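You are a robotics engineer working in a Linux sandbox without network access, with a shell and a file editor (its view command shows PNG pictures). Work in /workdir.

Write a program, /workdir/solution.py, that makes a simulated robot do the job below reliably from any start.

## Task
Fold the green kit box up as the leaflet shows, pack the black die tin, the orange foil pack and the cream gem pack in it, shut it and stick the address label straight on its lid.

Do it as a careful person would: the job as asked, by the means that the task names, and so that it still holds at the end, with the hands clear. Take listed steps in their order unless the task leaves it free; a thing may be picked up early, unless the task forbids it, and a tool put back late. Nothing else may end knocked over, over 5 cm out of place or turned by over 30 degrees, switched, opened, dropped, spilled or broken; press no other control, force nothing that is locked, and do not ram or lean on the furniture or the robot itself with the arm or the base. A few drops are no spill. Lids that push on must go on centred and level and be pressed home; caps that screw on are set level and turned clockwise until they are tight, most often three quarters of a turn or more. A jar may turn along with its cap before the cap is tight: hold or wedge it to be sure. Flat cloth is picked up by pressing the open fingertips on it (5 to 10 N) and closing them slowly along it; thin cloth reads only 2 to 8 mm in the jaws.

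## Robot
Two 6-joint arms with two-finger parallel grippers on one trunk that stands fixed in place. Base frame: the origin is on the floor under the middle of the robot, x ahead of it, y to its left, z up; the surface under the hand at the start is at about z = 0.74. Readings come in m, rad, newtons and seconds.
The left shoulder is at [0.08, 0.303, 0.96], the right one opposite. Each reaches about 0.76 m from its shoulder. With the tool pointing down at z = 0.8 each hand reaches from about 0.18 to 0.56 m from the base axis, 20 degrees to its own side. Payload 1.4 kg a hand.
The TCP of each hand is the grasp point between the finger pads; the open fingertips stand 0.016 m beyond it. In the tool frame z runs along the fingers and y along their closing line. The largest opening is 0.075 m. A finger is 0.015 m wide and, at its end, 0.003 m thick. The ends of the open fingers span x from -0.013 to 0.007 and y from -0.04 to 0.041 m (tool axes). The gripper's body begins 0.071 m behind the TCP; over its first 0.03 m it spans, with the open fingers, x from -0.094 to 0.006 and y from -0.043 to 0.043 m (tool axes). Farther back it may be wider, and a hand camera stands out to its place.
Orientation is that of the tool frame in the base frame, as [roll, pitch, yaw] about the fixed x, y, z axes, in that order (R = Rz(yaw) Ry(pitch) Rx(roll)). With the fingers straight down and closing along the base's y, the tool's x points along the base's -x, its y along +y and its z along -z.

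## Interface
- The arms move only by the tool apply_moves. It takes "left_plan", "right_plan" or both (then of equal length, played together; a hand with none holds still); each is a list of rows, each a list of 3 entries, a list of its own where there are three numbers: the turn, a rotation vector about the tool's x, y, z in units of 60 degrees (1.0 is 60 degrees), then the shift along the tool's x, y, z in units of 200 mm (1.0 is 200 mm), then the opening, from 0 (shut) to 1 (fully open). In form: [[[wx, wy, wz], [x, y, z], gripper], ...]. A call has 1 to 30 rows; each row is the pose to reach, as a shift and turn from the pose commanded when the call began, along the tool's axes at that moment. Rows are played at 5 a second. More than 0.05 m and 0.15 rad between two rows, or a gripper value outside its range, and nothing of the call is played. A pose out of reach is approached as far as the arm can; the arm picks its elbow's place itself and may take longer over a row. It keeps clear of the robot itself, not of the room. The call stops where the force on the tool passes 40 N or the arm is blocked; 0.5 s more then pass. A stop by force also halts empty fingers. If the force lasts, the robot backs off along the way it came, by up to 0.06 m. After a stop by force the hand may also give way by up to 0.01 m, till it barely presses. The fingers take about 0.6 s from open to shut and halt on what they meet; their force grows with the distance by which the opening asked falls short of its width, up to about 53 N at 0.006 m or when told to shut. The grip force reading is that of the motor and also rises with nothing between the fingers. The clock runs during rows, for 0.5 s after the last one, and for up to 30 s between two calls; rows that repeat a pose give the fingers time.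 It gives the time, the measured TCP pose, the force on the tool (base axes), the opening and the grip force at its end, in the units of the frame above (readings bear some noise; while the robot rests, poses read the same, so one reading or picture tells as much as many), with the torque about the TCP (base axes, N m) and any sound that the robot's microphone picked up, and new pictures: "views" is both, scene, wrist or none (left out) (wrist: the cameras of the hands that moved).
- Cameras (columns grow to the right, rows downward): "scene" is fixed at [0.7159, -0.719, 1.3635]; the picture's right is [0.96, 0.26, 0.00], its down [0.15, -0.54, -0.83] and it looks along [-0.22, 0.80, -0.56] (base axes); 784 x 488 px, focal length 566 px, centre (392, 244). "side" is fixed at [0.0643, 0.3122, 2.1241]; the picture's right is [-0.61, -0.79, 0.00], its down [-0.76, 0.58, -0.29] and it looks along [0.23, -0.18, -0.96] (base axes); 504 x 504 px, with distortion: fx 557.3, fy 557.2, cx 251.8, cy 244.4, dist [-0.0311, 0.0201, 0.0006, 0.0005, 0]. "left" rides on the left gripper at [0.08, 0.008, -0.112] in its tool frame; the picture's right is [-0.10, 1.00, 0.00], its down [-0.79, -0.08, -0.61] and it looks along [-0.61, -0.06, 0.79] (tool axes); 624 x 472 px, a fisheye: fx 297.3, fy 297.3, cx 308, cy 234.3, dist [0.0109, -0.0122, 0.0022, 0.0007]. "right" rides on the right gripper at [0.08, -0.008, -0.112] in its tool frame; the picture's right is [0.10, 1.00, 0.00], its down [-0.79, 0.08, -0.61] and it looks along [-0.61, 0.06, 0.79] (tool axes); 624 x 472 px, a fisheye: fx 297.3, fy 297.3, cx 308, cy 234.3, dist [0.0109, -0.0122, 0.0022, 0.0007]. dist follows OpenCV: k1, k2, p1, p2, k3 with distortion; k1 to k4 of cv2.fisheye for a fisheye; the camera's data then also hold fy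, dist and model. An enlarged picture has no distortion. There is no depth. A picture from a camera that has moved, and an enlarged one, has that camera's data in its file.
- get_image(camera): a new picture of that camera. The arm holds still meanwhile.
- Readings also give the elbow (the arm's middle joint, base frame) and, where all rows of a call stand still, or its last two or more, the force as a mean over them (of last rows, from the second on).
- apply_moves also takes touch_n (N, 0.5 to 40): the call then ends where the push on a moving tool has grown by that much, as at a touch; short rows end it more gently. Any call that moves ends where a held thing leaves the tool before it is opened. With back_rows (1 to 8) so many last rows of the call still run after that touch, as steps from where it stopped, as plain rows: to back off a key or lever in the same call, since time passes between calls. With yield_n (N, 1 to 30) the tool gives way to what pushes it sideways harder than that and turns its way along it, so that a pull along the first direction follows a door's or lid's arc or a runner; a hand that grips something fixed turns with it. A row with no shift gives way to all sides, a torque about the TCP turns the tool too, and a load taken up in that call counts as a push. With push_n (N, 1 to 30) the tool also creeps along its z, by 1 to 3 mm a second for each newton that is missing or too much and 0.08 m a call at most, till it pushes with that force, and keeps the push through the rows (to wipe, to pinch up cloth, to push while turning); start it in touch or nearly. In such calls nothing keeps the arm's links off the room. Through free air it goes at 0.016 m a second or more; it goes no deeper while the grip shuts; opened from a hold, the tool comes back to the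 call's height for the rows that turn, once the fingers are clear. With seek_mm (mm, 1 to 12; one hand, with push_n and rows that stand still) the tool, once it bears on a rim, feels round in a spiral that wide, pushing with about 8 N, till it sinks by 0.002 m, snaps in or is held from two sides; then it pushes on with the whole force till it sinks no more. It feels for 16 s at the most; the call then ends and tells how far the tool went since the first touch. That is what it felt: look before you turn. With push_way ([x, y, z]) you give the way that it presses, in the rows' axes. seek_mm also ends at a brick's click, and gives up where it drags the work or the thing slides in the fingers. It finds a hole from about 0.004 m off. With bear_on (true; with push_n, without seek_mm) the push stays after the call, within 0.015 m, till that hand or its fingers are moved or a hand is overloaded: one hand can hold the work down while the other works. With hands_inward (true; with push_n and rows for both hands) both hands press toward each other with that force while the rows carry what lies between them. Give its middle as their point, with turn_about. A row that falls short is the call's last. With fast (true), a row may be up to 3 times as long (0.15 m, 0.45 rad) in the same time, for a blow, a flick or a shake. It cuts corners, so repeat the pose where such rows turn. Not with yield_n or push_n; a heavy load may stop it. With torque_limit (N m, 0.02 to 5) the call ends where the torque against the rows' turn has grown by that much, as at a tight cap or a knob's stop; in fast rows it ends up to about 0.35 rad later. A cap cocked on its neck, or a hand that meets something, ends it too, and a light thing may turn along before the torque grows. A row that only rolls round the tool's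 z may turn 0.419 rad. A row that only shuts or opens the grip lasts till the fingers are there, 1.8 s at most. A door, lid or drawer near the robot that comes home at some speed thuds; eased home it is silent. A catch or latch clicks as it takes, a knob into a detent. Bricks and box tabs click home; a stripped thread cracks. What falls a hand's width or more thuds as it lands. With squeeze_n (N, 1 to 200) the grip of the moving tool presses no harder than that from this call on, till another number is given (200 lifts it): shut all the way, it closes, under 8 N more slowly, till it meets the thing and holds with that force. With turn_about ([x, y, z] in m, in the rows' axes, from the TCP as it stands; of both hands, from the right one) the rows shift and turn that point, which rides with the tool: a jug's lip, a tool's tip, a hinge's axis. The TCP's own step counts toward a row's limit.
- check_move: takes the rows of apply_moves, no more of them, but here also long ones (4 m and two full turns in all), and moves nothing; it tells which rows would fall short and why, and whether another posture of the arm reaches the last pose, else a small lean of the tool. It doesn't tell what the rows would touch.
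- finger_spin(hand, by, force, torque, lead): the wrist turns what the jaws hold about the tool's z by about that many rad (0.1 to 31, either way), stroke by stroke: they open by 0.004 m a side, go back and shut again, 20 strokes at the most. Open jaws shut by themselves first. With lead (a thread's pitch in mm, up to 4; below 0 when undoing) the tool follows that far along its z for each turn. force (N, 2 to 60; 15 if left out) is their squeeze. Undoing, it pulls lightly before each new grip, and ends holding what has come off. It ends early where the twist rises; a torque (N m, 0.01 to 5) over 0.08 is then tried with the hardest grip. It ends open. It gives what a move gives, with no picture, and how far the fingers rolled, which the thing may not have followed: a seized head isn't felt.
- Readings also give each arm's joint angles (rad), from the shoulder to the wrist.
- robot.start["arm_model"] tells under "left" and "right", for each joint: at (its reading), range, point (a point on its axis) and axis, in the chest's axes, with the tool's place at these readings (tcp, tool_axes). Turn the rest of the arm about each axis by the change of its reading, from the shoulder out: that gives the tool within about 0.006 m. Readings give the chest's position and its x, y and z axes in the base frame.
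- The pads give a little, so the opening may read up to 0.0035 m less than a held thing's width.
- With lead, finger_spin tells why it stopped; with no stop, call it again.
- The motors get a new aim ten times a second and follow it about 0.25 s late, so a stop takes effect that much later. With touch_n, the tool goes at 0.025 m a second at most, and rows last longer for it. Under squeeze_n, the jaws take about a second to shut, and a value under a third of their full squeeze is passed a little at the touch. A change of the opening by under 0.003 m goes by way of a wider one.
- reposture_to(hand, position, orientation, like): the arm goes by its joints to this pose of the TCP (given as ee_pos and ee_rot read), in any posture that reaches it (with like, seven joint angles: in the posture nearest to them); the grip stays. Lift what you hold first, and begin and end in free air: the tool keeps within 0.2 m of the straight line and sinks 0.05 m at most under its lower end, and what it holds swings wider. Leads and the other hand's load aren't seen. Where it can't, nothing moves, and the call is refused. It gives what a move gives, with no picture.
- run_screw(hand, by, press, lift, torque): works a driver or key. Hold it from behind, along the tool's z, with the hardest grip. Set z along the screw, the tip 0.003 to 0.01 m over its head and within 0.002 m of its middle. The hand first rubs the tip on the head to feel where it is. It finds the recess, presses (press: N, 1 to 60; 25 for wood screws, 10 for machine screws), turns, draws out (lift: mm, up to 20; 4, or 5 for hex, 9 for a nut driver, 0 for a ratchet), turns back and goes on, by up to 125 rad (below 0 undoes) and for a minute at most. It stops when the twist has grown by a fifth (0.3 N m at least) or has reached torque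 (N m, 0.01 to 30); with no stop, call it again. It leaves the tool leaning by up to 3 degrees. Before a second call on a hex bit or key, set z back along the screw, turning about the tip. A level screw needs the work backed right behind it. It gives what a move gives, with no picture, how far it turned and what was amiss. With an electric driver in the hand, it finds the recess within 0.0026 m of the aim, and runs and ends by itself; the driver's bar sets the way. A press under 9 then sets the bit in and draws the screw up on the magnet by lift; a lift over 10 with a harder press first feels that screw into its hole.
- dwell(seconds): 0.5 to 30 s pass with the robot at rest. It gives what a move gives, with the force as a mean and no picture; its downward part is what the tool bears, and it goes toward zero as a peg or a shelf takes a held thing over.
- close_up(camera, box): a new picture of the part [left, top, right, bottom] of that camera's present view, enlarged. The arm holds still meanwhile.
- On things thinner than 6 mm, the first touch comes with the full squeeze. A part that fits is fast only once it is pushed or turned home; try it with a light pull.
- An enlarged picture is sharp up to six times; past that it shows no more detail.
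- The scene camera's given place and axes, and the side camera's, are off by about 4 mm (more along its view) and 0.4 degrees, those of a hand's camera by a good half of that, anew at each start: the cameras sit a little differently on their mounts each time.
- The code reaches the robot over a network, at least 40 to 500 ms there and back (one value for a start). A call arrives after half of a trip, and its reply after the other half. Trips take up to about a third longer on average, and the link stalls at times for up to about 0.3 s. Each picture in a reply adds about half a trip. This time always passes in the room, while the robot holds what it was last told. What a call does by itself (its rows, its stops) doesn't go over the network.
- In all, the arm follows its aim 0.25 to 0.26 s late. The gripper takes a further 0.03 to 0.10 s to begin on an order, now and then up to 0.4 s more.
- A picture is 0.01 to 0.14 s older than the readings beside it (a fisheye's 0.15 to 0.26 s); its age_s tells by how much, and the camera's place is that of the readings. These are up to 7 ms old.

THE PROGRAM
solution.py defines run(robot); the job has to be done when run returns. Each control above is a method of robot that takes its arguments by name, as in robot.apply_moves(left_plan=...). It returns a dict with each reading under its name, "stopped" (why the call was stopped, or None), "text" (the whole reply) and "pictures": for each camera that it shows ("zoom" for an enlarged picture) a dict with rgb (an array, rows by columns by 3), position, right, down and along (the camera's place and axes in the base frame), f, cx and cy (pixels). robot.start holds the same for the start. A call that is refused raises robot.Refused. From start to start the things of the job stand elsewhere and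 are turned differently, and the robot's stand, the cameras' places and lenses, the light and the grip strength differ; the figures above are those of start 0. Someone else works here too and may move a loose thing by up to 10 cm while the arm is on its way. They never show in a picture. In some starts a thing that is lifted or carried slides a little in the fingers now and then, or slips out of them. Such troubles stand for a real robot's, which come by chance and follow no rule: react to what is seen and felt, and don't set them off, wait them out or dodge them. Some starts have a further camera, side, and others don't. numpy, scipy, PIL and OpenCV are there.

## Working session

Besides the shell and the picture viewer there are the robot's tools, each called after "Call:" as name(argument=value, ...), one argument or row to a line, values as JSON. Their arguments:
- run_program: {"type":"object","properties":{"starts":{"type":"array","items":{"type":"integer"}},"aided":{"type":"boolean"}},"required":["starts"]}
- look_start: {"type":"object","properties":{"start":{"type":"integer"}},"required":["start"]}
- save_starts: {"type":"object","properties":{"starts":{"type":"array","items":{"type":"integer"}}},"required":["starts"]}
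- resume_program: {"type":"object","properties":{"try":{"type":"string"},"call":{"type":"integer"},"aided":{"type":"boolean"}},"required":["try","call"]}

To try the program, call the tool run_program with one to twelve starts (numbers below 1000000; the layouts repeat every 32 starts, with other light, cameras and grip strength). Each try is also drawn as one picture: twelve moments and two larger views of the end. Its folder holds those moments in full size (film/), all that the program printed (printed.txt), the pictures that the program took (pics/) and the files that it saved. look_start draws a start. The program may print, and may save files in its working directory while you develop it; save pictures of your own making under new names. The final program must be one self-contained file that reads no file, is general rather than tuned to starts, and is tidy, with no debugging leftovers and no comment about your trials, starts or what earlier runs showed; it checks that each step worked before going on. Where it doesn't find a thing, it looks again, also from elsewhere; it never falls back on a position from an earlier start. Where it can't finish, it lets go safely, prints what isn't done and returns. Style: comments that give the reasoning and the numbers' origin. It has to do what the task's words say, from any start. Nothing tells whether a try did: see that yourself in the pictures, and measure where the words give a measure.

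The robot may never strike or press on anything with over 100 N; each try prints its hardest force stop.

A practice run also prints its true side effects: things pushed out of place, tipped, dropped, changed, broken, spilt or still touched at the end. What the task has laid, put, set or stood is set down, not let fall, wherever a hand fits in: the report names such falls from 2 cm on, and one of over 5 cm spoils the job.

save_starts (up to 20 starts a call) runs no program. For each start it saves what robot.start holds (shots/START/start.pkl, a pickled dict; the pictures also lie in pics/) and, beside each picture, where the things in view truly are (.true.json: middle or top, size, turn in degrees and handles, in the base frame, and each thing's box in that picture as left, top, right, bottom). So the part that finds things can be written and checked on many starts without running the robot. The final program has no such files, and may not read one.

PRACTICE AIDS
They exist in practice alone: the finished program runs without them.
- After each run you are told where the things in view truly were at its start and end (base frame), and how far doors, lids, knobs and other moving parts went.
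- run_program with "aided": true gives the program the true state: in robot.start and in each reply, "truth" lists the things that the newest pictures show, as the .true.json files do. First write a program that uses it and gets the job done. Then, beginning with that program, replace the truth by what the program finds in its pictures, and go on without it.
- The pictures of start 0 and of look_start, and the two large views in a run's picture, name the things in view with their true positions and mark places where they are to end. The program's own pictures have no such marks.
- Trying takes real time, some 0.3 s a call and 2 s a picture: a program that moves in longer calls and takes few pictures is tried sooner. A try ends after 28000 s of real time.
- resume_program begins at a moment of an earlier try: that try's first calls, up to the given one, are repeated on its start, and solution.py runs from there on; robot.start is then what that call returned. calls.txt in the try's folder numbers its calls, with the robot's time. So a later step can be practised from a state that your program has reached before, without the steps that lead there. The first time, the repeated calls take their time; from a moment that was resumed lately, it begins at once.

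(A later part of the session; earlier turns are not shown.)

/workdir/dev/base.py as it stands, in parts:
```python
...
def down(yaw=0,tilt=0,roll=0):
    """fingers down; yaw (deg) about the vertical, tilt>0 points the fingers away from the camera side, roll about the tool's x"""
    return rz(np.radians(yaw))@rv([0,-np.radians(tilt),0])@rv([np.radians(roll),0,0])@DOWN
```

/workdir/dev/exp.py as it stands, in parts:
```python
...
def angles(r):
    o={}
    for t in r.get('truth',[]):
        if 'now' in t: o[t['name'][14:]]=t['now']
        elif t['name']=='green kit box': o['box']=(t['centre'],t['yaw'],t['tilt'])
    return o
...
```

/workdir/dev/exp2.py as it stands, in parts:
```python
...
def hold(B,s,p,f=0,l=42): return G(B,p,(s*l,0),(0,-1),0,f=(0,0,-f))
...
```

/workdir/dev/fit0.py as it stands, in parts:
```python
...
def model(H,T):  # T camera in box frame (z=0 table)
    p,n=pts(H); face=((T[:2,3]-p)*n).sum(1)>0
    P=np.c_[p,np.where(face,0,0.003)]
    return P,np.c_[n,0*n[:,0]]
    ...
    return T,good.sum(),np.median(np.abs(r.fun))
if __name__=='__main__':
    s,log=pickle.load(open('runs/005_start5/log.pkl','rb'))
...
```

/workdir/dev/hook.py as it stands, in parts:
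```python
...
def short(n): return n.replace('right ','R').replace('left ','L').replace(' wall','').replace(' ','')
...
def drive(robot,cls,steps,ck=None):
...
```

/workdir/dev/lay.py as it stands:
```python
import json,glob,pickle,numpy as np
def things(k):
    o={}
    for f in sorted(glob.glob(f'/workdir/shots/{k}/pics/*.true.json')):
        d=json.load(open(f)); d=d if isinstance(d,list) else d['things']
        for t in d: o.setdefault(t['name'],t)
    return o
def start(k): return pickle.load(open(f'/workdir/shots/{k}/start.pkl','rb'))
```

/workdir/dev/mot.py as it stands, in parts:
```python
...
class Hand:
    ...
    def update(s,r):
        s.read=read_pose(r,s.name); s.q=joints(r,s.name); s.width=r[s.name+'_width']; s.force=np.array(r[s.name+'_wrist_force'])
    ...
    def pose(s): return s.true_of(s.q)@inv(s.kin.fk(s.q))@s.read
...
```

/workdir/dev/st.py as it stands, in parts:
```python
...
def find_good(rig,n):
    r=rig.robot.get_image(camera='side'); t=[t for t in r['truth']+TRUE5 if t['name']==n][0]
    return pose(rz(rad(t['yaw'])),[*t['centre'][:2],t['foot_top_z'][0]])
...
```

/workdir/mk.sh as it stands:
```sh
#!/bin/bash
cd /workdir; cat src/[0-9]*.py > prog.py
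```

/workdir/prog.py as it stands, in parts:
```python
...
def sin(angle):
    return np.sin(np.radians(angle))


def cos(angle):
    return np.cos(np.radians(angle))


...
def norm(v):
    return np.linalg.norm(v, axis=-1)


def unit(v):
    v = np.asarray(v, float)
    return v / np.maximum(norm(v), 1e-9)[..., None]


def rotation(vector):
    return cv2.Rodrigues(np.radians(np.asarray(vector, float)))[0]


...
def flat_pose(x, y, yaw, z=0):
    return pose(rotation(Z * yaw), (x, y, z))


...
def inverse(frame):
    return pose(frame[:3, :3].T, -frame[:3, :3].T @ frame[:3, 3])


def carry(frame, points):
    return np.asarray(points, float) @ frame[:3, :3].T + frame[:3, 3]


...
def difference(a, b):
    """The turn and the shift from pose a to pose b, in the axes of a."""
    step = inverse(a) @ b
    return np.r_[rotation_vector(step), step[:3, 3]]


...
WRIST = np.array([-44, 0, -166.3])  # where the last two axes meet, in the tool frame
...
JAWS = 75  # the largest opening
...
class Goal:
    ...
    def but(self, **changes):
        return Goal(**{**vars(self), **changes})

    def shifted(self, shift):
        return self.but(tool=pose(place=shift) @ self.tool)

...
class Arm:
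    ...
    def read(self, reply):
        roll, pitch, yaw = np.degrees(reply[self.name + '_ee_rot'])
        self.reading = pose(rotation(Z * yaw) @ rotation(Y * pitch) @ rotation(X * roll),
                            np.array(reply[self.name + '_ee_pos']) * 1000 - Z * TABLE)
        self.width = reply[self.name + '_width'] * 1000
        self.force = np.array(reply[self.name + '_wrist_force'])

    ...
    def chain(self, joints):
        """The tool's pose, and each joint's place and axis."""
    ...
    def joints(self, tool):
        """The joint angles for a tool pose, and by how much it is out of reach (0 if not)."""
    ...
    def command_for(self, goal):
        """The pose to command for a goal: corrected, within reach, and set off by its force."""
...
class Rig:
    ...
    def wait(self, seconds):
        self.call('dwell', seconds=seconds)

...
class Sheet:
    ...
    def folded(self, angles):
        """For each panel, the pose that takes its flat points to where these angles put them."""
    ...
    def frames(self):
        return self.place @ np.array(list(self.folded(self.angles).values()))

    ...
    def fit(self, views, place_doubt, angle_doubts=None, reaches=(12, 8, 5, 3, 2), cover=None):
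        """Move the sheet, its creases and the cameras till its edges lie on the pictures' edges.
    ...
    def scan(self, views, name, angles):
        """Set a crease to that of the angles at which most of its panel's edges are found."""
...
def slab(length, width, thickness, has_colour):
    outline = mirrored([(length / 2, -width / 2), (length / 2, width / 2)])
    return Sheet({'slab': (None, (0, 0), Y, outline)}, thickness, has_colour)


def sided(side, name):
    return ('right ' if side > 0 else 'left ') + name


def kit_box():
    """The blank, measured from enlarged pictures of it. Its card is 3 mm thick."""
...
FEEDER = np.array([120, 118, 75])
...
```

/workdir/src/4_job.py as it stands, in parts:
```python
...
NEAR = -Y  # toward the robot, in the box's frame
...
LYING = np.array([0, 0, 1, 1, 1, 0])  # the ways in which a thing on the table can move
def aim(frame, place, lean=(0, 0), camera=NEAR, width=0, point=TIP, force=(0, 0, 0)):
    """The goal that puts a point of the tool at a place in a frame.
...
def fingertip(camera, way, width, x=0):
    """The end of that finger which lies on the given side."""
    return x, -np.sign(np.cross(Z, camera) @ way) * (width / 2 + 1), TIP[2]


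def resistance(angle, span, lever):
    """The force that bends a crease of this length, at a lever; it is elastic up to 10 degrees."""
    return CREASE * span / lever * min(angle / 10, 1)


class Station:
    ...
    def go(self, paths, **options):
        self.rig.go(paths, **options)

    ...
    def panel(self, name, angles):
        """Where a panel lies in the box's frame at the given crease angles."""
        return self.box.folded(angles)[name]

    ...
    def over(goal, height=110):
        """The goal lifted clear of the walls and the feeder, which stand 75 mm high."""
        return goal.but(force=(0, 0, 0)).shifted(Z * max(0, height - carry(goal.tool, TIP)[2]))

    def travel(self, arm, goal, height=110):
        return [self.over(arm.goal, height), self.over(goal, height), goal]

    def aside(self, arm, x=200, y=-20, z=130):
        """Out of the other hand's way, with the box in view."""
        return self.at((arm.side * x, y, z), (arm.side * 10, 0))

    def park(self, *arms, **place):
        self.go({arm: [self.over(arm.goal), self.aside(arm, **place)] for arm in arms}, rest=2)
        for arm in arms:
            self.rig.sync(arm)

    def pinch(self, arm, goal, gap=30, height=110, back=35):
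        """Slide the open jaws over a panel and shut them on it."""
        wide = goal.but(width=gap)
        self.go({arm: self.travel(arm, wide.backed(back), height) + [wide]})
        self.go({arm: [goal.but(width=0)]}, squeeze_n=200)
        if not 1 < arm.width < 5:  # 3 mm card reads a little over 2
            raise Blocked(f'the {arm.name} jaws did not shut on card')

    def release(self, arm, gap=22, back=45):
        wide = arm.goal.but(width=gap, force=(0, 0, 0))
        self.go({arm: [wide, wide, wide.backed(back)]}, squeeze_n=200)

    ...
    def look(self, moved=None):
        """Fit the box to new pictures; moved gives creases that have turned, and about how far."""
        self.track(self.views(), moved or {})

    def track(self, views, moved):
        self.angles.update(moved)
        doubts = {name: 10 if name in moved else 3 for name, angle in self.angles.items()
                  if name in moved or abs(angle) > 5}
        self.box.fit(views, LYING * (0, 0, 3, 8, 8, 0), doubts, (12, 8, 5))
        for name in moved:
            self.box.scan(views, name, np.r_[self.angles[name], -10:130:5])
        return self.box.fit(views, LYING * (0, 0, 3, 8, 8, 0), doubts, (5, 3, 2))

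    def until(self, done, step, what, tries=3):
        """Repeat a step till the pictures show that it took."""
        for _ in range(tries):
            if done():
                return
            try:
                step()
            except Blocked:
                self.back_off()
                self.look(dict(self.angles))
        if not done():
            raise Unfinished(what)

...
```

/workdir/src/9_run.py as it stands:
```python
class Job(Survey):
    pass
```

```bash
cd /workdir; cat > src/5_fold.py <<'E'

class Folding(Survey):
    """From the flat blank to an open tray with both side walls locked."""

    def prise(self, arm, hinge, out, length, camera, to, pitch=0, squeeze=12, down=24):
        """Lift a flat panel's edge off the table, where no fingertip gets under it.

        One fingertip stands on the crease, the other grips the free edge, and the hand rolls.
        """
        def at(roll, gap, width, z=0, force=0, shift=0):
            lean = out * (np.degrees(3 / gap) - roll) + camera * pitch
            return self.at(hinge + out * (length - gap + shift) + Z * (3 + z), lean[:2], camera, width,
                           fingertip(camera, -out, gap, min(pitch, 6)), -Z * force)

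        def pressing(width, force):  # both fingertips share the force
            goal = at(0, gap, width, 0, force, 3)
            return goal.but(point=goal.point * (1, 0, 1))

        gap = min(JAWS, length + 7)
        self.go({arm: self.travel(arm, at(0, gap, gap, 14, shift=3))})
        self.go({arm: [at(0, gap, gap, shift=3), pressing(gap, down / 2), pressing(gap, down)]}, step=7)
        self.go({arm: [pressing(length - 8, down)]}, squeeze_n=squeeze)
        gap = arm.width
        self.go({arm: [at(roll, gap, length - 8, 0, down) for roll in np.linspace(0, to, int(to / 6) + 2)]})
        self.go({arm: [at(to, gap, JAWS, 0, 5), at(to, gap, JAWS, 10), at(to / 2, gap, JAWS, 70)]},
                squeeze_n=200)

    def hold_down(self, arm, x, y):
        """Press on the floor, whose friction on the table then keeps the blank in place."""
        def at(z, force=0):
            return self.at((x, y, z), (arm.side * 21, 0), force=-Z * force)

        self.go({arm: self.travel(arm, at(16))})
        self.go({arm: [at(4), at(3, 12), at(2, 25)]}, step=6)

    def fold_over(self, arm, hinge, out, length, span, camera, to, leans, wedge=0, dwell=0):
        """Get a fingertip under a prised panel and push it along its arc, far past upright.

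        Leans gives the hand's lean at 0, 60 and 120 degrees.
        """
        reach = length - 15

        def at(angle, radius, z=0, extra=0, inward=0, push=1):
            along, ahead = out * cos(angle) + Z * sin(angle), Z * cos(angle) - out * sin(angle)
            behind = np.interp(angle, (0, 40, 90), (0, 4, 8))  # where the finger's side bears
            lean = [np.interp(angle, (0, 60, 120), part) for part in zip(*leans)]
            force = ahead * (push * resistance(angle, span, radius) + extra) - along * inward
            return self.at(hinge + along * radius - ahead * behind + Z * (1.5 + z), lean, camera, force=force)

        z = 2 if wedge else 1
        self.go({arm: self.travel(arm, at(0, length + 8, 15))})
        self.go({arm: [at(0, length + 6, z), at(0, length - 8, z, inward=wedge)]}, step=6)
        self.go({arm: [at(angle, np.interp(angle, (10, 55), (length - 9, reach)),
                          inward=np.interp(angle, (25, 50), (wedge, 0)))
                       for angle in np.linspace(0, to, int(to / 13) + 1)[1:]]
                 + [at(to, reach, extra=5)] * bool(dwell)})
        if dwell:  # a crease that is held bent for some seconds keeps more
            self.rig.wait(dwell)
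        self.go({arm: [at(angle, reach, push=0) for angle in np.linspace(to - 15, 65, 4)]
                 + [at(65, reach, 55, push=0)]})

    def prise_sides(self):
        """While all else is flat and out of the way, lift the edges that are needed later."""
        for side in (1, -1):
            arm, out = self.arm(side), side * X
            wall, ear = sided(side, 'inner wall'), sided(side, 'back ear')

            def lift_wall():
                self.prise(arm, out * 174.1, out, 67.1, NEAR, 42)
                self.rest({wall: 14})

            def lift_ear():
                self.prise(arm, out * 95 + Y * 90, out, 57.4, NEAR, 36, pitch=25)
                self.rest({ear: 12})

            self.until(lambda: self.angles[wall] > 11, lift_wall, f'the {wall} is not lifted')
            self.until(lambda: self.angles[ear] > 8, lift_ear, f'the {ear} is not lifted')

    def raise_front_wall(self):
        arm, hinge = self.left, np.array([-40, -61.5, 0])

        def lift():
            self.prise(arm, hinge, NEAR, 69.4, -X, 36 if self.angles['front wall'] > 3 else 24, 10, 14, 26)
            self.rest({'front wall': 8})

        def fold():
            self.until(lambda: self.angles['front wall'] > 7, lift, 'the front wall is not lifted', 5)
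            self.hold_down(self.right, 55, 30)
            # At about 140 degrees the roots of its ears meet the floor.
            self.fold_over(arm, hinge, NEAR, 69.4, 190, -X, 146, ((-15, -5), (-20, -15), (-25, -15)), 4, 6)
            self.rest({'front wall': 82})

        self.until(lambda: self.angles['front wall'] > 76, fold, 'the front wall does not stand')

    def turn_in_ears(self):
        for turn_in, name, sides in ((self.turn_front_ear, 'front ear', (-1, 1)),
                                     (self.turn_back_ear, 'back ear', (1, -1))):
            for side in sides:
                ear = sided(side, name)
                self.until(lambda: self.angles[ear] > 72, lambda: turn_in(side), f'the {ear} is not turned in')

    def turn_front_ear(self, side, to=153):
        """The wall is soft from its folding, so the other hand holds it upright."""
        arm, holder = self.arm(side), self.arm(-side)
        slope, wall = self.angles['front wall'] - 90, self.panel('front wall', self.angles)

        def at(angle, push=1, clear=0):
            along, ahead = side * X * cos(angle) + Z * sin(angle), Z * cos(angle) - side * X * sin(angle)
            behind = clear + np.interp(angle, (0, 60, 90, 160), (20, 14, 5, 8))
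            return self.at(carry(wall, (side * 95, -103.5, 1.5) + along * 43 - ahead * behind),
                           (side * np.interp(angle, (0, 90), (10, 22)), slope),
                           force=wall[:3, :3] @ ahead * push * resistance(angle, 63, 43))

        self.pinch(holder, self.at(carry(wall, (-side * 62, -103.5, 1.5)), (-side * 30, slope), -side * X))
        self.go({arm: self.travel(arm, at(0, clear=8))})
        self.go({arm: [at(angle) for angle in np.linspace(0, to, 13)]})
        self.go({arm: [at(angle, 0) for angle in np.linspace(to - 15, 70, 4)] + [at(70, 0, 110)]})
        self.release(holder)
        self.rest({sided(side, 'front ear'): 85})

    def turn_back_ear(self, side):
        """Done before the back wall goes up: the standing ears are then its handles."""
        self.hold_down(self.arm(-side), -side * 42, 28)
        self.fold_over(self.arm(side), side * X * 95 + Y * 90, side * X, 57.4, 63, NEAR, 164,
                       [(side * lean, 0) for lean in (42, 35, 25)])
        self.rest({sided(side, 'back ear'): 82})

    def raise_back_wall(self):
        """A wrist turns only half the way, so the hands take turns; the left one keeps its hold."""
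        def at(arm, angle, lean, up, down=3):
            ear = carry(self.panel('back wall', {'back wall': angle}), (arm.side * 95.5, 93.5, 1.5 + up))
            return self.at(ear, (0, -lean), force=-Z * down)

        def turn(arm, to, lean, up, height):
            start = self.angles['back wall']
            self.pinch(arm, at(arm, start, lean + start, up, 0), height=height)
            if arm is self.left:
                self.release(self.right, back=60)
                self.go({self.right: [self.at((140, -10, 120), (10, -35)), self.at((220, -30, 110), (10, -20))]})
            self.go({arm: [at(arm, angle, lean + angle, up) for angle in np.linspace(start, to, 8)[1:]]})
            self.look({'back wall': to})

        turn(self.right, 46, 5, 28, 110)
        turn(self.left, 88, -43, 36, 140)
        self.go({self.left: [self.left.goal.but(force=-Z * 9)]})
        self.look({'back wall': 88})

    def hold_front(self, arm, down=10, x=55, up=42, lean=30):
        """Pinch the front wall, set it upright and press the box on the table."""
        def at(angle, force=0):
            spot = carry(self.panel('front wall', {'front wall': angle}), (arm.side * x, -61.5 - up, 1.5))
            return self.at(spot, (arm.side * lean, angle - 90), arm.side * X, force=-Z * force)

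        self.pinch(arm, at(self.angles['front wall']))
        self.go({arm: [at(90, down / 2), at(90, down)]})
        self.look({'front wall': 90})

    def roll_wall(self, side, y):
        """Lift a side wall by its prised edge and roll it over the ears, into the open jaws."""
        arm = self.arm(side)
        names = [sided(side, name) for name in ('outer wall', 'wall top', 'inner wall')]
        bent = self.angles[names[2]]

        def inner(*angles):
            return self.panel(names[2], dict(zip(names, angles)))

        def under(angles, overlap, force=0, z=0, pitch=10):
            wall = inner(*angles)
            return self.at(carry(wall, (side * (241.2 - overlap), y, 0)) + Z * z, (side * 32, -pitch), NEAR, 0,
                           (0, np.sign(fingertip(NEAR, -side * X, 0)[1]) * 4.5, 4), wall[:3, 2] * force)

        def push(angles, far, lean, width, force, along=0, inward=0):
            """The inner finger pushes the inner wall; with no width the outer one backs the outer."""
            wall = inner(*angles)
            spot = carry(wall, (side * (174.1 + far), y, -1.2))
            width = width or min(JAWS, (99 - side * spot[0]) / cos(lean))
            return self.at(spot, (side * lean, -24), NEAR, width, fingertip(NEAR, -side * X, width, 6),
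                           wall[:3, 2] * force + side * (wall[:3, 0] * along - X * inward))

        self.go({arm: self.travel(arm, under((0, 0, bent), -10, z=8))})
        self.go({arm: [under((0, 0, bent), -8), under((0, 0, bent), 4)]}, step=6)
        bent += 5
        # The prised crease is now the softest. To break the one at the wall's top instead, the
        # finger pushes hard and only 13 mm beyond them.
        for part in ([under((4, 2, bent - 1), 4, 1), under((12, 3, bent), 4, 1.5),
                      under((24, 3, bent), 4, 1.5, pitch=14), under((36, 3, bent), 4, 1.5, pitch=18)],
                     [push((52, 3, bent), 52, 32, 0.1, 2), push((65, 3, bent), 46, 32, 0.1, 2),
                      push((78, 3, bent), 36, 30, 0.1, 2), push((90, 4, bent), 21, 30, 0.1, 3)],
                     [push((90, 12, 22), 13, 30, 25, 14, along=-4)],
                     [push((90, 30, 22), 13, 30, 25, 14, along=-2), push((90, 50, 22), 13, 30, 25, 14)],
                     [push((90, 70, 22), 13, 30, 25, 14, inward=2), push((90, 90, 22), 13, 30, None, 14, inward=6)],
                     [push((90, 90, 24), 26, 22, None, 8, inward=6), push((90, 90, 28), 38, 12, None, 6, inward=5)],
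                     [push((90, 90, 50), 42, 0, None, 5, inward=4), push((90, 90, 68), 44, 0, None, 5, inward=4)]):
            self.go({arm: part})

    def squeeze_wall(self, side, y):
        """Shut the jaws on the double wall, then ease them and draw its tabs down to their slots."""
        def at(z, width=0, force=0):
            return self.at((side * 95, y, z), (0, -24), NEAR, width, force=-Z * force)

        self.go({self.arm(side): [at(28, 16), at(26)]}, squeeze_n=30)
        self.go({self.arm(side): [at(24, 0, 4), at(22, 0, 8), at(19, 0, 8)]}, squeeze_n=8)
        self.release(self.arm(side), 30, 60)

    def square_front(self, side):
        """Push the front wall upright: while it leans out, its ear keeps the side wall from seating."""
        def at(y, z, force=0):
            return self.at((side * 75, y, z), (side * 20, -15), side * X, force=Y * force)

        arm = self.arm(side)
        self.go({arm: [self.over(arm.goal, 100), at(-82, 100), at(-82, 55)]})
        self.go({arm: [at(-68, 55), at(-63, 55, 3)]}, step=7)
        self.go({arm: [at(-80, 55), at(-80, 100)]})

    def seat_wall(self, side):
        def at(z, force=0):
            return self.at((side * 90, -8, z), (0, -8), side * X, force=-Z * force)

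        arm = self.arm(side)
        self.go({arm: [self.over(arm.goal, 95), at(95), at(79)]})
        for force in (12, 22):
            self.go({arm: [at(73, force / 4), at(72, force)]}, step=4)
        self.go({arm: [at(100)]})

    def lock_wall(self, side, y):
        self.roll_wall(side, y)
        self.squeeze_wall(side, y)
        if side > 0:
            self.square_front(side)
        self.seat_wall(side)
        self.park(self.arm(side))
        self.release(self.arm(-side), back=60)
        self.rest({'front wall': 88, 'back wall': 86,
                   **{sided(side, name): 90 for name in ('front ear', 'back ear', 'outer wall', 'wall top', 'inner wall')}})

    def lock_right(self):
        self.raise_back_wall()
        self.lock_wall(1, -12)

    def lock_left(self):
        self.hold_front(self.right)
        self.lock_wall(-1, -16)

E
cat > src/6_pack.py <<'E'

class Good:
    """One of the goods: its model, and where and how it goes into the box.

    The jaws close across its width. The hand's bulk is on the side away from its camera, so
    the hand is pitched to clear the side wall; lean tilts it away from the upright lid.
    """

    def __init__(self, name, size, has_colour, spot, pitch, lean=0):
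        self.name, self.size, self.spot, self.pitch, self.lean = name, size, spot, pitch, lean
        self.model = slab(*size, has_colour)

    def grasp(self, place, z, width):
        return aim(place, (-4, 0, z), (-self.pitch, 0), -X, width, (6, 0, 16))


class Packing(Folding):
    """Laying the goods side by side on the box's floor."""

    def pack(self, good):
        arm, width = self.left, good.size[1]
        self.park(self.right, x=260)
        self.find_good(good)
        wide = min(JAWS, width + 22)
        place = good.model.place
        self.go({arm: self.travel(arm, good.grasp(place, 40, wide)) + [good.grasp(place, 8, wide)]})
        self.go({arm: [good.grasp(place, 8, 0)]}, squeeze_n=20)

        def there(z, part=1, x=good.spot[0], opening=0):
            tilt = good.lean * part
            y = good.spot[1] * part - 10 * (1 - part)
            spot = pose(rotation(X * tilt), (x, y, 3 + z + sin(tilt) * width / 2))
            return good.grasp(self.box.place @ spot, 8, opening)

        self.go({arm: [good.grasp(place, 110, 0), there(105, 0, -230)]}, carrying=True)
        self.go({arm: [there(100, 0), there(55, 0.5), there(12)]}, carrying=True)
        self.go({arm: [there(2)]}, step=5)
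        self.go({arm: [there(2, opening=width + 5)]}, squeeze_n=200)
        self.go({arm: [goal.but(width=width + 5) for goal in
                       (there(25), there(60, 0.5), there(100, 0), there(105, 0, -230))]})
        self.park(arm)
        self.look()

E
cat > src/7_shut.py <<'E'

class Shutting(Packing):
    """Folding the lid's flap and wings and tucking them in."""

    def lid_panel(self, name, back, lid, angle=0):
        return self.panel(name, {'back wall': back, 'lid': lid, **({} if name == 'lid' else {name: angle})})

    def fold_flap(self, to=108):
        """The left hand holds the lid while the right one bends the flap at its top."""
        arm, holder = self.right, self.left

        def held(back, lid, force=0):
            return self.at(carry(self.lid_panel('lid', back, lid), (-68, 188.5, 1.5)), (-70, 90 - back - lid), -X,
                           force=-Z * force)

        def at(angle, clear=3, push=1):
            flap = self.lid_panel('flap', 89, 0, angle)
            return self.at(carry(flap, (15, 298.2, -clear)), (50, -np.interp(angle, (0, 60), (8, 25))), X,
                           force=flap[:3, 2] * push * resistance(angle, 164, 48))

        right, near = self.box.place[:3, 0], -self.box.place[:3, 1]
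        self.pinch(holder, held(self.angles['back wall'], self.angles['lid']), 44, 140, 95)
        self.go({holder: [held(89, 0, 6)]})
        self.go({arm: [self.over(arm.goal, 130), at(0, 20).shifted(right * 120 + near * 60),
                       at(0, 20).shifted(right * 100), at(0, 20)]})
        for part in np.array_split(np.linspace(0, to, 10), 2):
            self.go({arm: [at(angle) for angle in part]})
        self.go({arm: [at(angle, push=0) for angle in np.linspace(to - 15, 50, 4)] + [at(50, 25, 0)]})
        self.go({arm: [arm.goal.shifted(right * 130), self.aside(arm)]})
        self.release(holder, 30, 100)
        self.rest({'flap': 57})

    def fold_wing(self, side, to=154):
        """Push a wing round, low on the lid, which gives a little; the other hand holds the box."""
        arm, name = self.arm(side), sided(side, 'wing')
        self.hold_front(self.arm(-side), 12, 38, 47, 50)
        back, lid = self.angles['back wall'], self.angles['lid']

        def at(angle, radius=48, clear=3, push=1, give=1):
            stages = (0, 15, 60, 90, 120, 170)
            wing = self.lid_panel(name, back + give * (np.interp(angle, stages, (back, 90, 90, 88, 84, 84)) - back),
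                                  lid + give * np.interp(angle, stages, (0, 4, 3, 0, -2, -4)), angle)
            return self.at(carry(wing, (side * (86.8 + radius), 192.5, -clear)),
                           (side * 55, -np.interp(angle, (20, 90), (10, 45))), side * X,
                           force=wing[:3, 2] * push * resistance(angle, 107, 48))

        self.go({arm: [self.over(arm.goal, 130), self.at((side * 185, -10, 135), (side * 40, 0), side * X),
                       at(0, 95, 18), at(0, 50, 18)]})
        for part in np.array_split(np.linspace(0, to, 14), 4):
            self.go({arm: [at(angle) for angle in part]})
        self.rig.wait(3)
        self.go({arm: [at(angle, push=0, give=0.3) for angle in np.linspace(to - 20, 75, 5)]
                 + [at(75, clear=50, push=0, give=0)]})
        self.release(self.arm(-side))
        self.rest({name: 92})

    def tuck_lid(self, to=110):
        """Lower the lid, and push its flap in behind the front wall on the way.

        The box slides at 3 N, so the left hand's outer fingertip presses on the side wall. Its
        inner one keeps the lid from springing up, and at last rolls it down.
        """
        arm, holder, back, gap = self.right, self.left, 84.4, 66

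        def top(lid, force=20, z=0):
            slope = 180 - back - lid
            rise = 47.7 * sin(slope) / cos(slope) + 1.5 / cos(slope) - 1.9  # of the lid, 48 mm from its crease
            return self.at((-95, 26, 72 + z), (-np.degrees(np.arcsin(rise / gap)), -8), NEAR, gap,
                           fingertip(NEAR, -X, gap, 2), -Z * force)

        def on_flap(lid, angle, force=0, clear=3, radius=16, x=30):
            flap = self.lid_panel('flap', back, lid, angle)
            return self.at(carry(flap, (x, 250.2 + radius, -clear)), (52, -15), X, force=flap[:3, 2] * force)

        def face(lid, angle, force=0, clear=3):
            return on_flap(lid, angle, force, clear, 46, -30)

        rest = self.angles['flap']
        self.go({arm: self.travel(arm, on_flap(-2, rest, 0, 20), 240)})
        self.go({arm: [on_flap(-2, rest)] + [on_flap(lid, rest, 2.5) for lid in (10, 20, 30, 40, 52, 59)]})
        self.go({holder: self.travel(holder, top(57, 0, 20), 150)})
        self.go({holder: [top(57, 0, 2), top(57, 10), top(57)]}, step=7)
        self.go({arm: [on_flap(57, rest, 0, 20), on_flap(57, rest, 0, 12, 46), face(57, rest, 0, 12)]})
        for part in ([(57, rest, 0), (57, 68, 1), (57, 80, 2.5), (57, 92, 3.5), (58, to, 5)],
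                     [(63, to, 5), (68, to, 5), (72, to - 3, 4.5)]):
            self.go({arm: [face(*state) for state in part], holder: [top(state[0]) for state in part]})
        self.go({arm: [face(70, 100, 0, 20), face(66, 100, 0, 30).shifted(Z * 20), self.aside(arm, 200, -80, 140)]})
        for part in ((80, 88), (94, 98)):
            self.go({holder: [top(lid) for lid in part]})
        self.rig.wait(5)
        self.go({holder: [top(96, 0, 5), top(96, 0, 70)]})
        self.rest({'lid': 96, 'flap': 84})

E
python - <<'E'
p='src/4_job.py'; s=open(p).read()
a=s.index("    def track(self, views, moved):"); b=s.index("    def until(")
s=s[:a]+'''    def rest(self, moved=None):
        self.park(*self.rig.arms)
        self.look(moved)

    def track(self, views, moved):
        self.angles.update(moved)
        lying = {name: frame[2, 2] > cos(4) and abs(frame[2, 3]) < 20
                 for name, frame in self.box.folded(self.angles).items()}
        doubts = {name: 10 if name in moved else 0.3 if lying[name] else 3 for name in self.angles}
        self.box.fit(views, LYING * (0, 0, 3, 8, 8, 0), doubts, (12, 8, 5))
        for name in moved:
            if 'top' not in name:  # too narrow to be found by itself
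                self.box.scan(views, name, np.r_[self.angles[name], -10:130:5])
        return self.box.fit(views, LYING * (0, 0, 3, 8, 8, 0), doubts, (5, 3, 2))

'''+s[b:]
open(p,'w').write(s)
open('src/9_run.py','w').write("class Job(Shutting):\n    pass\n")
E
./mk.sh; cat dev/mot.py | sed -n 1,200p | grep -n "def gap" -B12 -A14; cat dev/clear.py
```

```text
64-                if r['stopped']: break
65-        return r
66-    def repost(s,h,T):
67-        G,q,e=h.solve(T,h.q)
68-        r=s.take(s.robot.reposture_to(hand=h.name,position=G[:3,3].tolist(),orientation=Rot.from_matrix(G[:3,:3]).as_euler('xyz').tolist()))
69-        h.cmd=G; h.qc=q; return r
70-_T=np.array([[-12,61,22,13],[-23,93,-4,10],[-1,64,-48,12],[-61,54,-49,9],[-97,31,-87,15],[-18,37,-100,11],[-43,11,-116,9],[-53,12,-188,58],[20,18,-113,8],[23,2,-167,12],[136,13,-126,0],[90,0,-126,15],[0,0,0,15],[0,30,-20,15]])/1000
71-_T=np.vstack([_T,_T*[1,-1,1,1]])
72-def balls(k,q,g):
73-    T=_T.copy(); f=np.abs(T[:,1])>0.05; T[f,1]-=np.sign(T[f,1])*(1-g)*0.0375
74-    F,J,P=k.fk(q,True); w=[P[2]+(P[3]-P[2])*u for u in (.7,.85,1)]+[(P[3]+app(F,[-.044,0,-.166]))/2]
75-    return np.vstack([app(F,T[:,:3]),w]),np.r_[_T[:,3],.045,.07,.068,.043]
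76:def gap(kl,ql,kr,qr):
77-    a,r=balls(kl,*ql); b,_=balls(kr,*qr)
78-    d=np.linalg.norm(a[:,None]-b,axis=-1)-r[:,None]-r; i,j=np.unravel_index(d.argmin(),d.shape); n=len(_T)
79-    return d.min(),[int(k%(n//2)) if k<n else 'w%d'%(k-n) for k in (i,j)]
from box import *
from scipy.ndimage import distance_transform_edt
GR={}
for n,(_,_,_,o) in PANELS.items():
    m=np.ones((640,700),np.uint8); cv2.fillPoly(m,[np.round(np.array(o)+[350,230]).astype(np.int32)],0); GR[n]=distance_transform_edt(m)
def cloud(w,right):
    P={'tip':[],'finger':[],'body':[],'cam':[]}
    for z in np.arange(16,-70,-4.):
        xg=np.interp(-z,[-16,10,27,40,52],[-6.5,-28,-45,-60,-94]); t=np.interp(-z,[-16,12,30,46,50],[2.5,6.5,12,21,30])
        for x in np.linspace(xg,6,int((6-xg)/4)+2):
            for y in (w/2,w/2+t/2,w/2+t): P['tip' if z>-14 else 'finger']+=[(x,y,z),(x,-y,z)]
    def block(k,x,y,z):
        g=np.stack(np.meshgrid(*[np.linspace(a,b,int(abs(b-a)/5)+2) for a,b in (x,y,z)]),-1).reshape(-1,3)
        P[k]+=list(g[((g==g.min(0))|(g==g.max(0))).any(1)])
    block('body',(-94,6),(-45,45),(-88,-71)); block('body',(-94,-70),(-16,16),(-106,-88)); block('body',(-72,-16),(-27,27),(-200,-88)); block('cam',(78,107),(-25,25),(-142,-108)); block('cam',(0,80),(-8,8),(-135,-120))
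    return {k:np.array(v) for k,v in P.items()}
CL={}
def wrist(kin,q):
    F,J,P=kin.fk(q,True); A=J[3:].T; out=[]; c=app(F,[-0.044,0,0]); z=F[:3,2]
    c=c+z*((P[4]-c)@z); a=A[4]*(1 if kin.pt[0][1]>0 else -1); u=A[3]; v=np.cross(a,u); t=np.linspace(0,6.28,24)[:,None]; ring=np.cos(t)*u+np.sin(t)*v
    for d in np.linspace(0.035,0.097,8): out.append(c+a*d+ring*0.03)
    out.append(c+a*0.097+ring*0.015)
    e=unit(P[2]-P[3]); v=np.cross(e,u); p4=P[3]+u*((c-P[3])@u)
    for d in np.arange(-0.035,0.25,0.01): out.append(p4+e*d+(np.cos(t)*u+np.sin(t)*v)*0.034)
    return np.vstack(out)
def clearance(T,w,ang,arm=None):
    """T: tool pose in box axes (m)"""
    w=int(round(w/2)*2)
    if w not in CL: CL[w]=cloud(w,0)
    T=T.copy(); T[:3,3]*=1000; F=unfold(ang); out={}
    for k,P in list(CL[w].items())+[('arm',None)]:
        Pb=app(T,P) if k!='arm' else arm*1000
        if k!='tip': out[k,'table']=Pb[:,2].min()
        for n,M in F.items():
            q=app(inv(M),Pb); near=np.abs(q[:,2]-1.5)<15
            if near.any():
                q=q[near]; d=GR[n][np.clip(q[:,1]+230.5,0,639).astype(int),np.clip(q[:,0]+350.5,0,699).astype(int)]
                out[k,n]=(np.hypot(d,np.maximum(0,np.abs(q[:,2]-1.5)-1.5))).min()
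    return out
```

```bash
cd /workdir; python - <<'E'
p='src/5_fold.py'; s=open(p).read()
s=s.replace("            width = width or min(JAWS, (99 - side * spot[0]) / cos(lean))\n","            if width is None:\n                width = min(JAWS, (99 - side * spot[0]) / cos(lean))\n").replace(", 0.1, ",", 0, ")
open(p,'w').write(s)
E
./mk.sh
cat > dev/dry.py <<'E'
"""dry runs: reach, shelf, arm-arm gap, clearance to box and feeder"""
from hook import *
import lay
from scipy.ndimage import distance_transform_edt
_T=np.array([[-12,61,22,13],[-23,93,-4,10],[-1,64,-48,12],[-61,54,-49,9],[-97,31,-87,15],[-18,37,-100,11],[-43,11,-116,9],[-53,12,-188,58],[20,18,-113,8],[23,2,-167,12],[136,13,-126,0],[90,0,-126,15],[0,0,0,15],[0,30,-20,15]],float)
_T=np.vstack([_T,_T*[1,-1,1,1]])
def gballs(a):
    T=_T.copy(); f=np.abs(T[:,1])>50; T[f,1]-=np.sign(T[f,1])*(75-a.width)/2
    F,P,A=a.chain(a.joints(a.reading)[0]); w=[P[2]+(P[3]-P[2])*u for u in (.7,.85,1)]+[(P[3]+carry(F,WRIST))/2]
    return np.vstack([carry(F,T[:,:3]),w]),np.r_[_T[:,3],45,70,68,43]
def gap(l,r):
    a,q=gballs(l); b,_=gballs(r); return (np.linalg.norm(a[:,None]-b,axis=-1)-q[:,None]-q).min()
CL={}
def cloud(w):
    w=int(round(w/2)*2)
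    if w in CL: return CL[w]
    P={'tip':[],'finger':[],'body':[],'cam':[]}
    for z in np.arange(16,-70,-4.):
        xg=np.interp(-z,[-16,10,27,40,52],[-6.5,-28,-45,-60,-94]); t=np.interp(-z,[-16,12,30,46,50],[2.5,6.5,12,21,30])
        for x in np.linspace(xg,6,int((6-xg)/4)+2):
            for y in (w/2,w/2+t/2,w/2+t): P['tip' if z>-14 else 'finger']+=[(x,y,z),(x,-y,z)]
    def block(k,x,y,z):
        g=np.stack(np.meshgrid(*[np.linspace(a,b,int(abs(b-a)/5)+2) for a,b in (x,y,z)]),-1).reshape(-1,3)
        P[k]+=list(g[((g==g.min(0))|(g==g.max(0))).any(1)])
    block('body',(-94,6),(-45,45),(-88,-71)); block('body',(-94,-70),(-16,16),(-106,-88)); block('body',(-72,-16),(-27,27),(-200,-88)); block('cam',(78,107),(-25,25),(-142,-108)); block('cam',(0,80),(-8,8),(-135,-120))
    CL[w]={k:np.array(v) for k,v in P.items()}; return CL[w]
def hand(a):
    o={k:carry(a.reading,v) for k,v in cloud(a.width).items()}
    F,P,A=a.chain(a.joints(a.reading)[0]); c=P[4]; ax=A[4]; u=A[3]; v=np.cross(ax,u); t=np.linspace(0,6.28,24)[:,None]; ring=np.cos(t)*u+np.sin(t)*v
    out=[c+ax*d+ring*30 for d in np.linspace(35,97,8)]+[c+ax*97+ring*15]; e=unit(P[2]-P[3]); v=np.cross(e,u)
    out+=[P[3]+e*d+(np.cos(t)*u+np.sin(t)*v)*34 for d in np.arange(-35,250,10)]
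    o['arm']=np.vstack(out); return o
_B=kit_box(); GR={n:distance_transform_edt(_B.owner!=i) if 0 else distance_transform_edt(np.pad(_B.owner,40,constant_values=-1)!=i) for i,n in enumerate(_B.names)}
def clearance(a,box,skip=()):
    out={}; F=dict(zip(box.names,box.frames()))
    for k,P in hand(a).items():
        if k!='tip': out[k,'table']=P[:,2].min()
        for n,M in F.items():
            if any(b in n for b in skip) or (k=='tip' and M[2,2]>.99 and M[2,3]<5): continue
            q=carry(inverse(M),P); q=q[np.abs(q[:,2]-1.5)<15]
            if len(q):
                G=GR[n]; c=q[:,:2]-box.corner+40.5; d=G[np.clip(c[:,1],0,G.shape[0]-1).astype(int),np.clip(c[:,0],0,G.shape[1]-1).astype(int)]
                out[k,n]=np.hypot(d,np.maximum(0,np.abs(q[:,2]-1.5)-1.5)).min()
    return out
class FakeRobot:
    Refused=KeyError; n=0
    def __init__(s): s.start=lay.start(5)
class Dry(Job):
    feeder=None; skip=None
    def __init__(s,x,y,yaw=-90):
        super().__init__(FakeRobot()); s.box.place=flat_pose(x,y,yaw); s.target=np.array([x,y,0]); s.issues={}; s.rig.play=s.play; s.rig.sync=lambda a:0; s.rig.wait=lambda t:0
        for a in s.rig.arms: a.goal=s.aside(a); a.reading=a.command=a.goal.tool; a.width=0
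    def note(s,kind,v,worse=min):
        k=(s.where,kind); s.issues[k]=worse(s.issues.get(k,v),v)
    def go(s,paths,**k):
        f=sys._getframe(1)
        while f.f_code.co_name in('pinch','release','park','rest'): f=f.f_back
        s.where=f'{f.f_code.co_name}:{f.f_lineno-f.f_code.co_firstlineno}'; s.shut=k.get('squeeze_n')
        try: super().go(paths,**k)
        except Blocked as e:
            s.note('BLOCKED '+str(e)[4:9],0)
            for a,p in paths.items(): a.goal=p[-1].but(width=p[-1].width or 0); a.reading=a.command=a.goal.tool
        for a in paths: a.width=max(a.width,2.3)
    def play(s,rows,options):
        s.rig.clicks+=2
        for leg,goals,commands in rows:
            for a,g in goals.items():
                a.goal,a.command,a.width=g,commands[a],g.width; a.reading=a.command_for(g.but(force=(0,0,0)))
                lean=norm(difference(g.tool,a.reading)[:3])
                if lean>2.5: s.note('lean '+a.name[0],round(lean),max)
                H=hand(a); P=np.vstack(list(H.values())[:4]); P=P[(P[:,2]>70)&(P[:,2]<190)&(abs(P[:,1])<260)]
                if len(P) and P[:,0].min()<165: s.note('shelf '+a.name[0],round(P[:,0].min()))
                if s.feeder is not None:
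                    q=carry(inverse(s.feeder),np.vstack(list(H.values()))); d=norm(np.maximum(0,np.c_[abs(q[:,:2])-FEEDER[:2]/2,q[:,2]-75])).min()
                    if d<8: s.note('feeder',round(d))
                if s.skip is not None:
                    for (k,n),v in clearance(a,s.box,s.skip).items():
                        if v<4: s.note(f'{a.name[0]} {k}/{short(n)}',round(v))
            g=gap(s.left,s.right)
            if g<12: s.note('gap',round(g))
        return None,None
    def look(s,moved=None): s.angles.update(moved or {})
    def report(s):
        o={}
        for (w,k),v in s.issues.items(): o.setdefault(w,[]).append(f'{k} {v}')
        s.issues={}; return '; '.join(w+' '+','.join(v) for w,v in o.items())
if __name__=='__main__':
    steps=sys.argv[1].split(',')
    for xy in sys.argv[2:]:
        j=Dry(*map(float,xy.split(',')))
        for st in steps: getattr(j,st)()
        print(xy,'=>',j.report())
E
python dev/dry.py prise_sides,raise_front_wall,turn_in_ears,lock_right,lock_left 385,0 375,100 410,100 385,-110 410,-110 2>&1 | tail -20
```

```text
385,0 => turn_front_ear:13 shelf l 162,shelf r 162; seat_wall:5 gap -7; seat_wall:8 gap 2; lock_wall:6 gap 8; seat_wall:7 gap -2
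375,100 => turn_front_ear:13 shelf l 152,shelf r 152; turn_front_ear:14 shelf l 160,shelf r 160; turn:2 lean r 3; seat_wall:5 gap -7; seat_wall:8 gap 2; lock_wall:6 gap 8; seat_wall:7 gap -2
410,100 => prise:19 lean r 6; prise:20 lean r 6; turn:2 lean r 10; seat_wall:5 gap -7; seat_wall:8 gap 2; lock_wall:6 gap 8; seat_wall:7 gap -2
385,-110 => prise:19 lean l 4; prise:20 lean l 4; turn_front_ear:13 shelf l 162,shelf r 162; turn:2 lean l 4; seat_wall:5 gap -7; seat_wall:8 gap 2; lock_wall:6 gap 8; seat_wall:7 gap -2
410,-110 => prise:19 lean l 8; prise:20 lean l 8; fold_over:17 lean l 3; turn:2 lean l 9; seat_wall:5 gap -7; seat_wall:8 gap 2; lock_wall:6 gap 8; seat_wall:7 gap -2
```

```bash
cd /workdir; sed -i 's/def hold_front(self, arm, down=10, x=55, up=42, lean=30)/def hold_front(self, arm, down=10, x=45, up=46, lean=44)/' src/5_fold.py; ./mk.sh; python dev/dry.py prise_sides,raise_front_wall,turn_in_ears,lock_right,lock_left 385,0 375,100 385,-110| sed 's/.*turn_front_ear[^;]*;//'
cat > solution.py <<'E'
import sys; sys.path[:0]=['/workdir','/workdir/dev']
from devjob import *
def run(robot): drive(robot,Dev,['survey','place_blank','prise_sides','raise_front_wall','turn_in_ears','lock_right','lock_left'])
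E
```

```text
 seat_wall:5 gap 10; seat_wall:8 gap 10; lock_wall:6 gap 9
 turn:2 lean r 3; seat_wall:5 gap 10; seat_wall:8 gap 10; lock_wall:6 gap 9
 turn:2 lean l 4; seat_wall:5 gap 10; seat_wall:8 gap 10; lock_wall:6 gap 9
```

Call:
run_program(
  starts=[0],
  aided=true,
)

```text
start 0: the program ran to its end; ended at 380 s after 237 calls; force stops 1, the hardest at 40 N; side effects: kit box left back ear is still touched; kit box left front ear is still touched; kit box right inner is still touched; picture: runs/059_start0/film.png
truly, at the start (base frame, m): green kit box middle [0.503, 0.025, 0.741], turned 60.0 degrees; black die tin middle [0.539, 0.431, 0.757], turned -96.0 degrees; green kit box inside top [0.5, 0.027, 0.743], turned 60.0 degrees; orange foil pack middle [0.446, 0.447, 0.758], turned -100.0 degrees; cream gem pack middle [0.357, 0.462, 0.757], turned -103.0 degrees; address label middle [0.499, -0.299, 0.815], turned -83.0 degrees; green kit box right lid wing middle [0.393, 0.217, 0.741], turned to 0.0 degrees (shut 90.0, open 0.0); kit goods board middle [0.446, 0.447, 0.744], turned -100.0 degrees; green kit box tuck flap middle [0.259, 0.164, 0.741], turned to -0.0 degrees (shut 90.0, open 0.0); green kit box right back ear middle [0.482, 0.178, 0.741], turned to 0.0 degrees (shut 90.0, open 0.0); green kit box lid middle [0.338, 0.119, 0.741], turned to 0.0 degrees (shut 90.0, open 0.0); label feeder middle [0.537, -0.294, 0.777], turned -83.0 degrees; green kit box left inner wall middle [0.4, -0.156, 0.741], turned to 0.0 degrees (shut 90.0, open 0.0); green kit box back wall middle [0.419, 0.072, 0.741], turned to -0.0 degrees (shut 90.0, open 0.0); green kit box left wall top middle [0.418, -0.124, 0.741], turned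 to 0.0 degrees (shut 90.0, open 0.0); green kit box right inner wall middle [0.606, 0.205, 0.741], turned to 0.0 degrees (shut 90.0, open 0.0)
truly, at the end (base frame, m): green kit box middle [0.415, 0.096, 0.747], turned -76.0 degrees; black die tin middle [0.539, 0.431, 0.757], turned -96.0 degrees; green kit box inside top [0.419, 0.096, 0.749], turned -76.0 degrees; orange foil pack middle [0.446, 0.447, 0.758], turned -100.0 degrees; cream gem pack middle [0.357, 0.462, 0.757], turned -103.0 degrees; address label middle [0.499, -0.299, 0.815], turned -83.0 degrees; green kit box left back ear middle [0.442, 0.204, 0.794], turned to 76.7 degrees (shut 90.0, open 0.0); green kit box left outer wall middle [0.384, 0.225, 0.755], turned to 0.3 degrees (shut 90.0, open 0.0); green kit box right front ear middle [0.385, -0.006, 0.784], turned to 100.8 degrees (shut 90.0, open 0.0); green kit box right inner wall middle [0.439, -0.003, 0.813], turned to 20.3 degrees (shut 90.0, open 0.0); green kit box left wall top middle [0.375, 0.261, 0.757], turned to -0.5 degrees (shut 90.0, open 0.0); green kit box left front ear middle [0.341, 0.176, 0.795], turned to 82.9 degrees (shut 90.0, open 0.0); green kit box front wall middle [0.34, 0.076, 0.777], turned to 61.1 degrees (shut 90.0, open 0.0); green kit box right wall top middle [0.447, -0.037, 0.799], turned to 86.7 degrees (shut 90.0, open 0.0); green kit box right outer wall middle [0.443, -0.02, 0.769], turned to 57.1 degrees (shut 90.0, open 0.0); green kit box left inner wall middle [0.366, 0.296, 0.767], turned to 13.9 degrees (shut 90.0, open 0.0)
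truly, parts that move: green kit box right lid wing turns from 90 (shut) to 0 (open) degrees: 0 at the start, 0 to 0.5 on the way, 0.4 at the end; green kit box tuck flap turns from 90 (shut) to 0 (open) degrees: -0 at the start, -0 to -0 on the way, 0 at the end; green kit box right back ear turns from 90 (shut) to 0 (open) degrees: 0 at the start, 0 to 172.1 on the way, 172 at the end; green kit box lid turns from 90 (shut) to 0 (open) degrees: 0 at the start, 0 to 0.1 on the way, -0 at the end; green kit box left inner wall turns from 90 (shut) to 0 (open) degrees: 0 at the start, -0.1 to 39.5 on the way, 13.9 at the end; green kit box back wall turns from 90 (shut) to 0 (open) degrees: -0 at the start, -0.1 to 64.1 on the way, 61.1 at the end; green kit box left wall top turns from 90 (shut) to 0 (open) degrees: 0 at the start, -0.6 to 2 on the way, -0.5 at the end; green kit box right inner wall turns from 90 (shut) to 0 (open) degrees: 0 at the start, 0 to 40.1 on the way, 20.3 at the end
```

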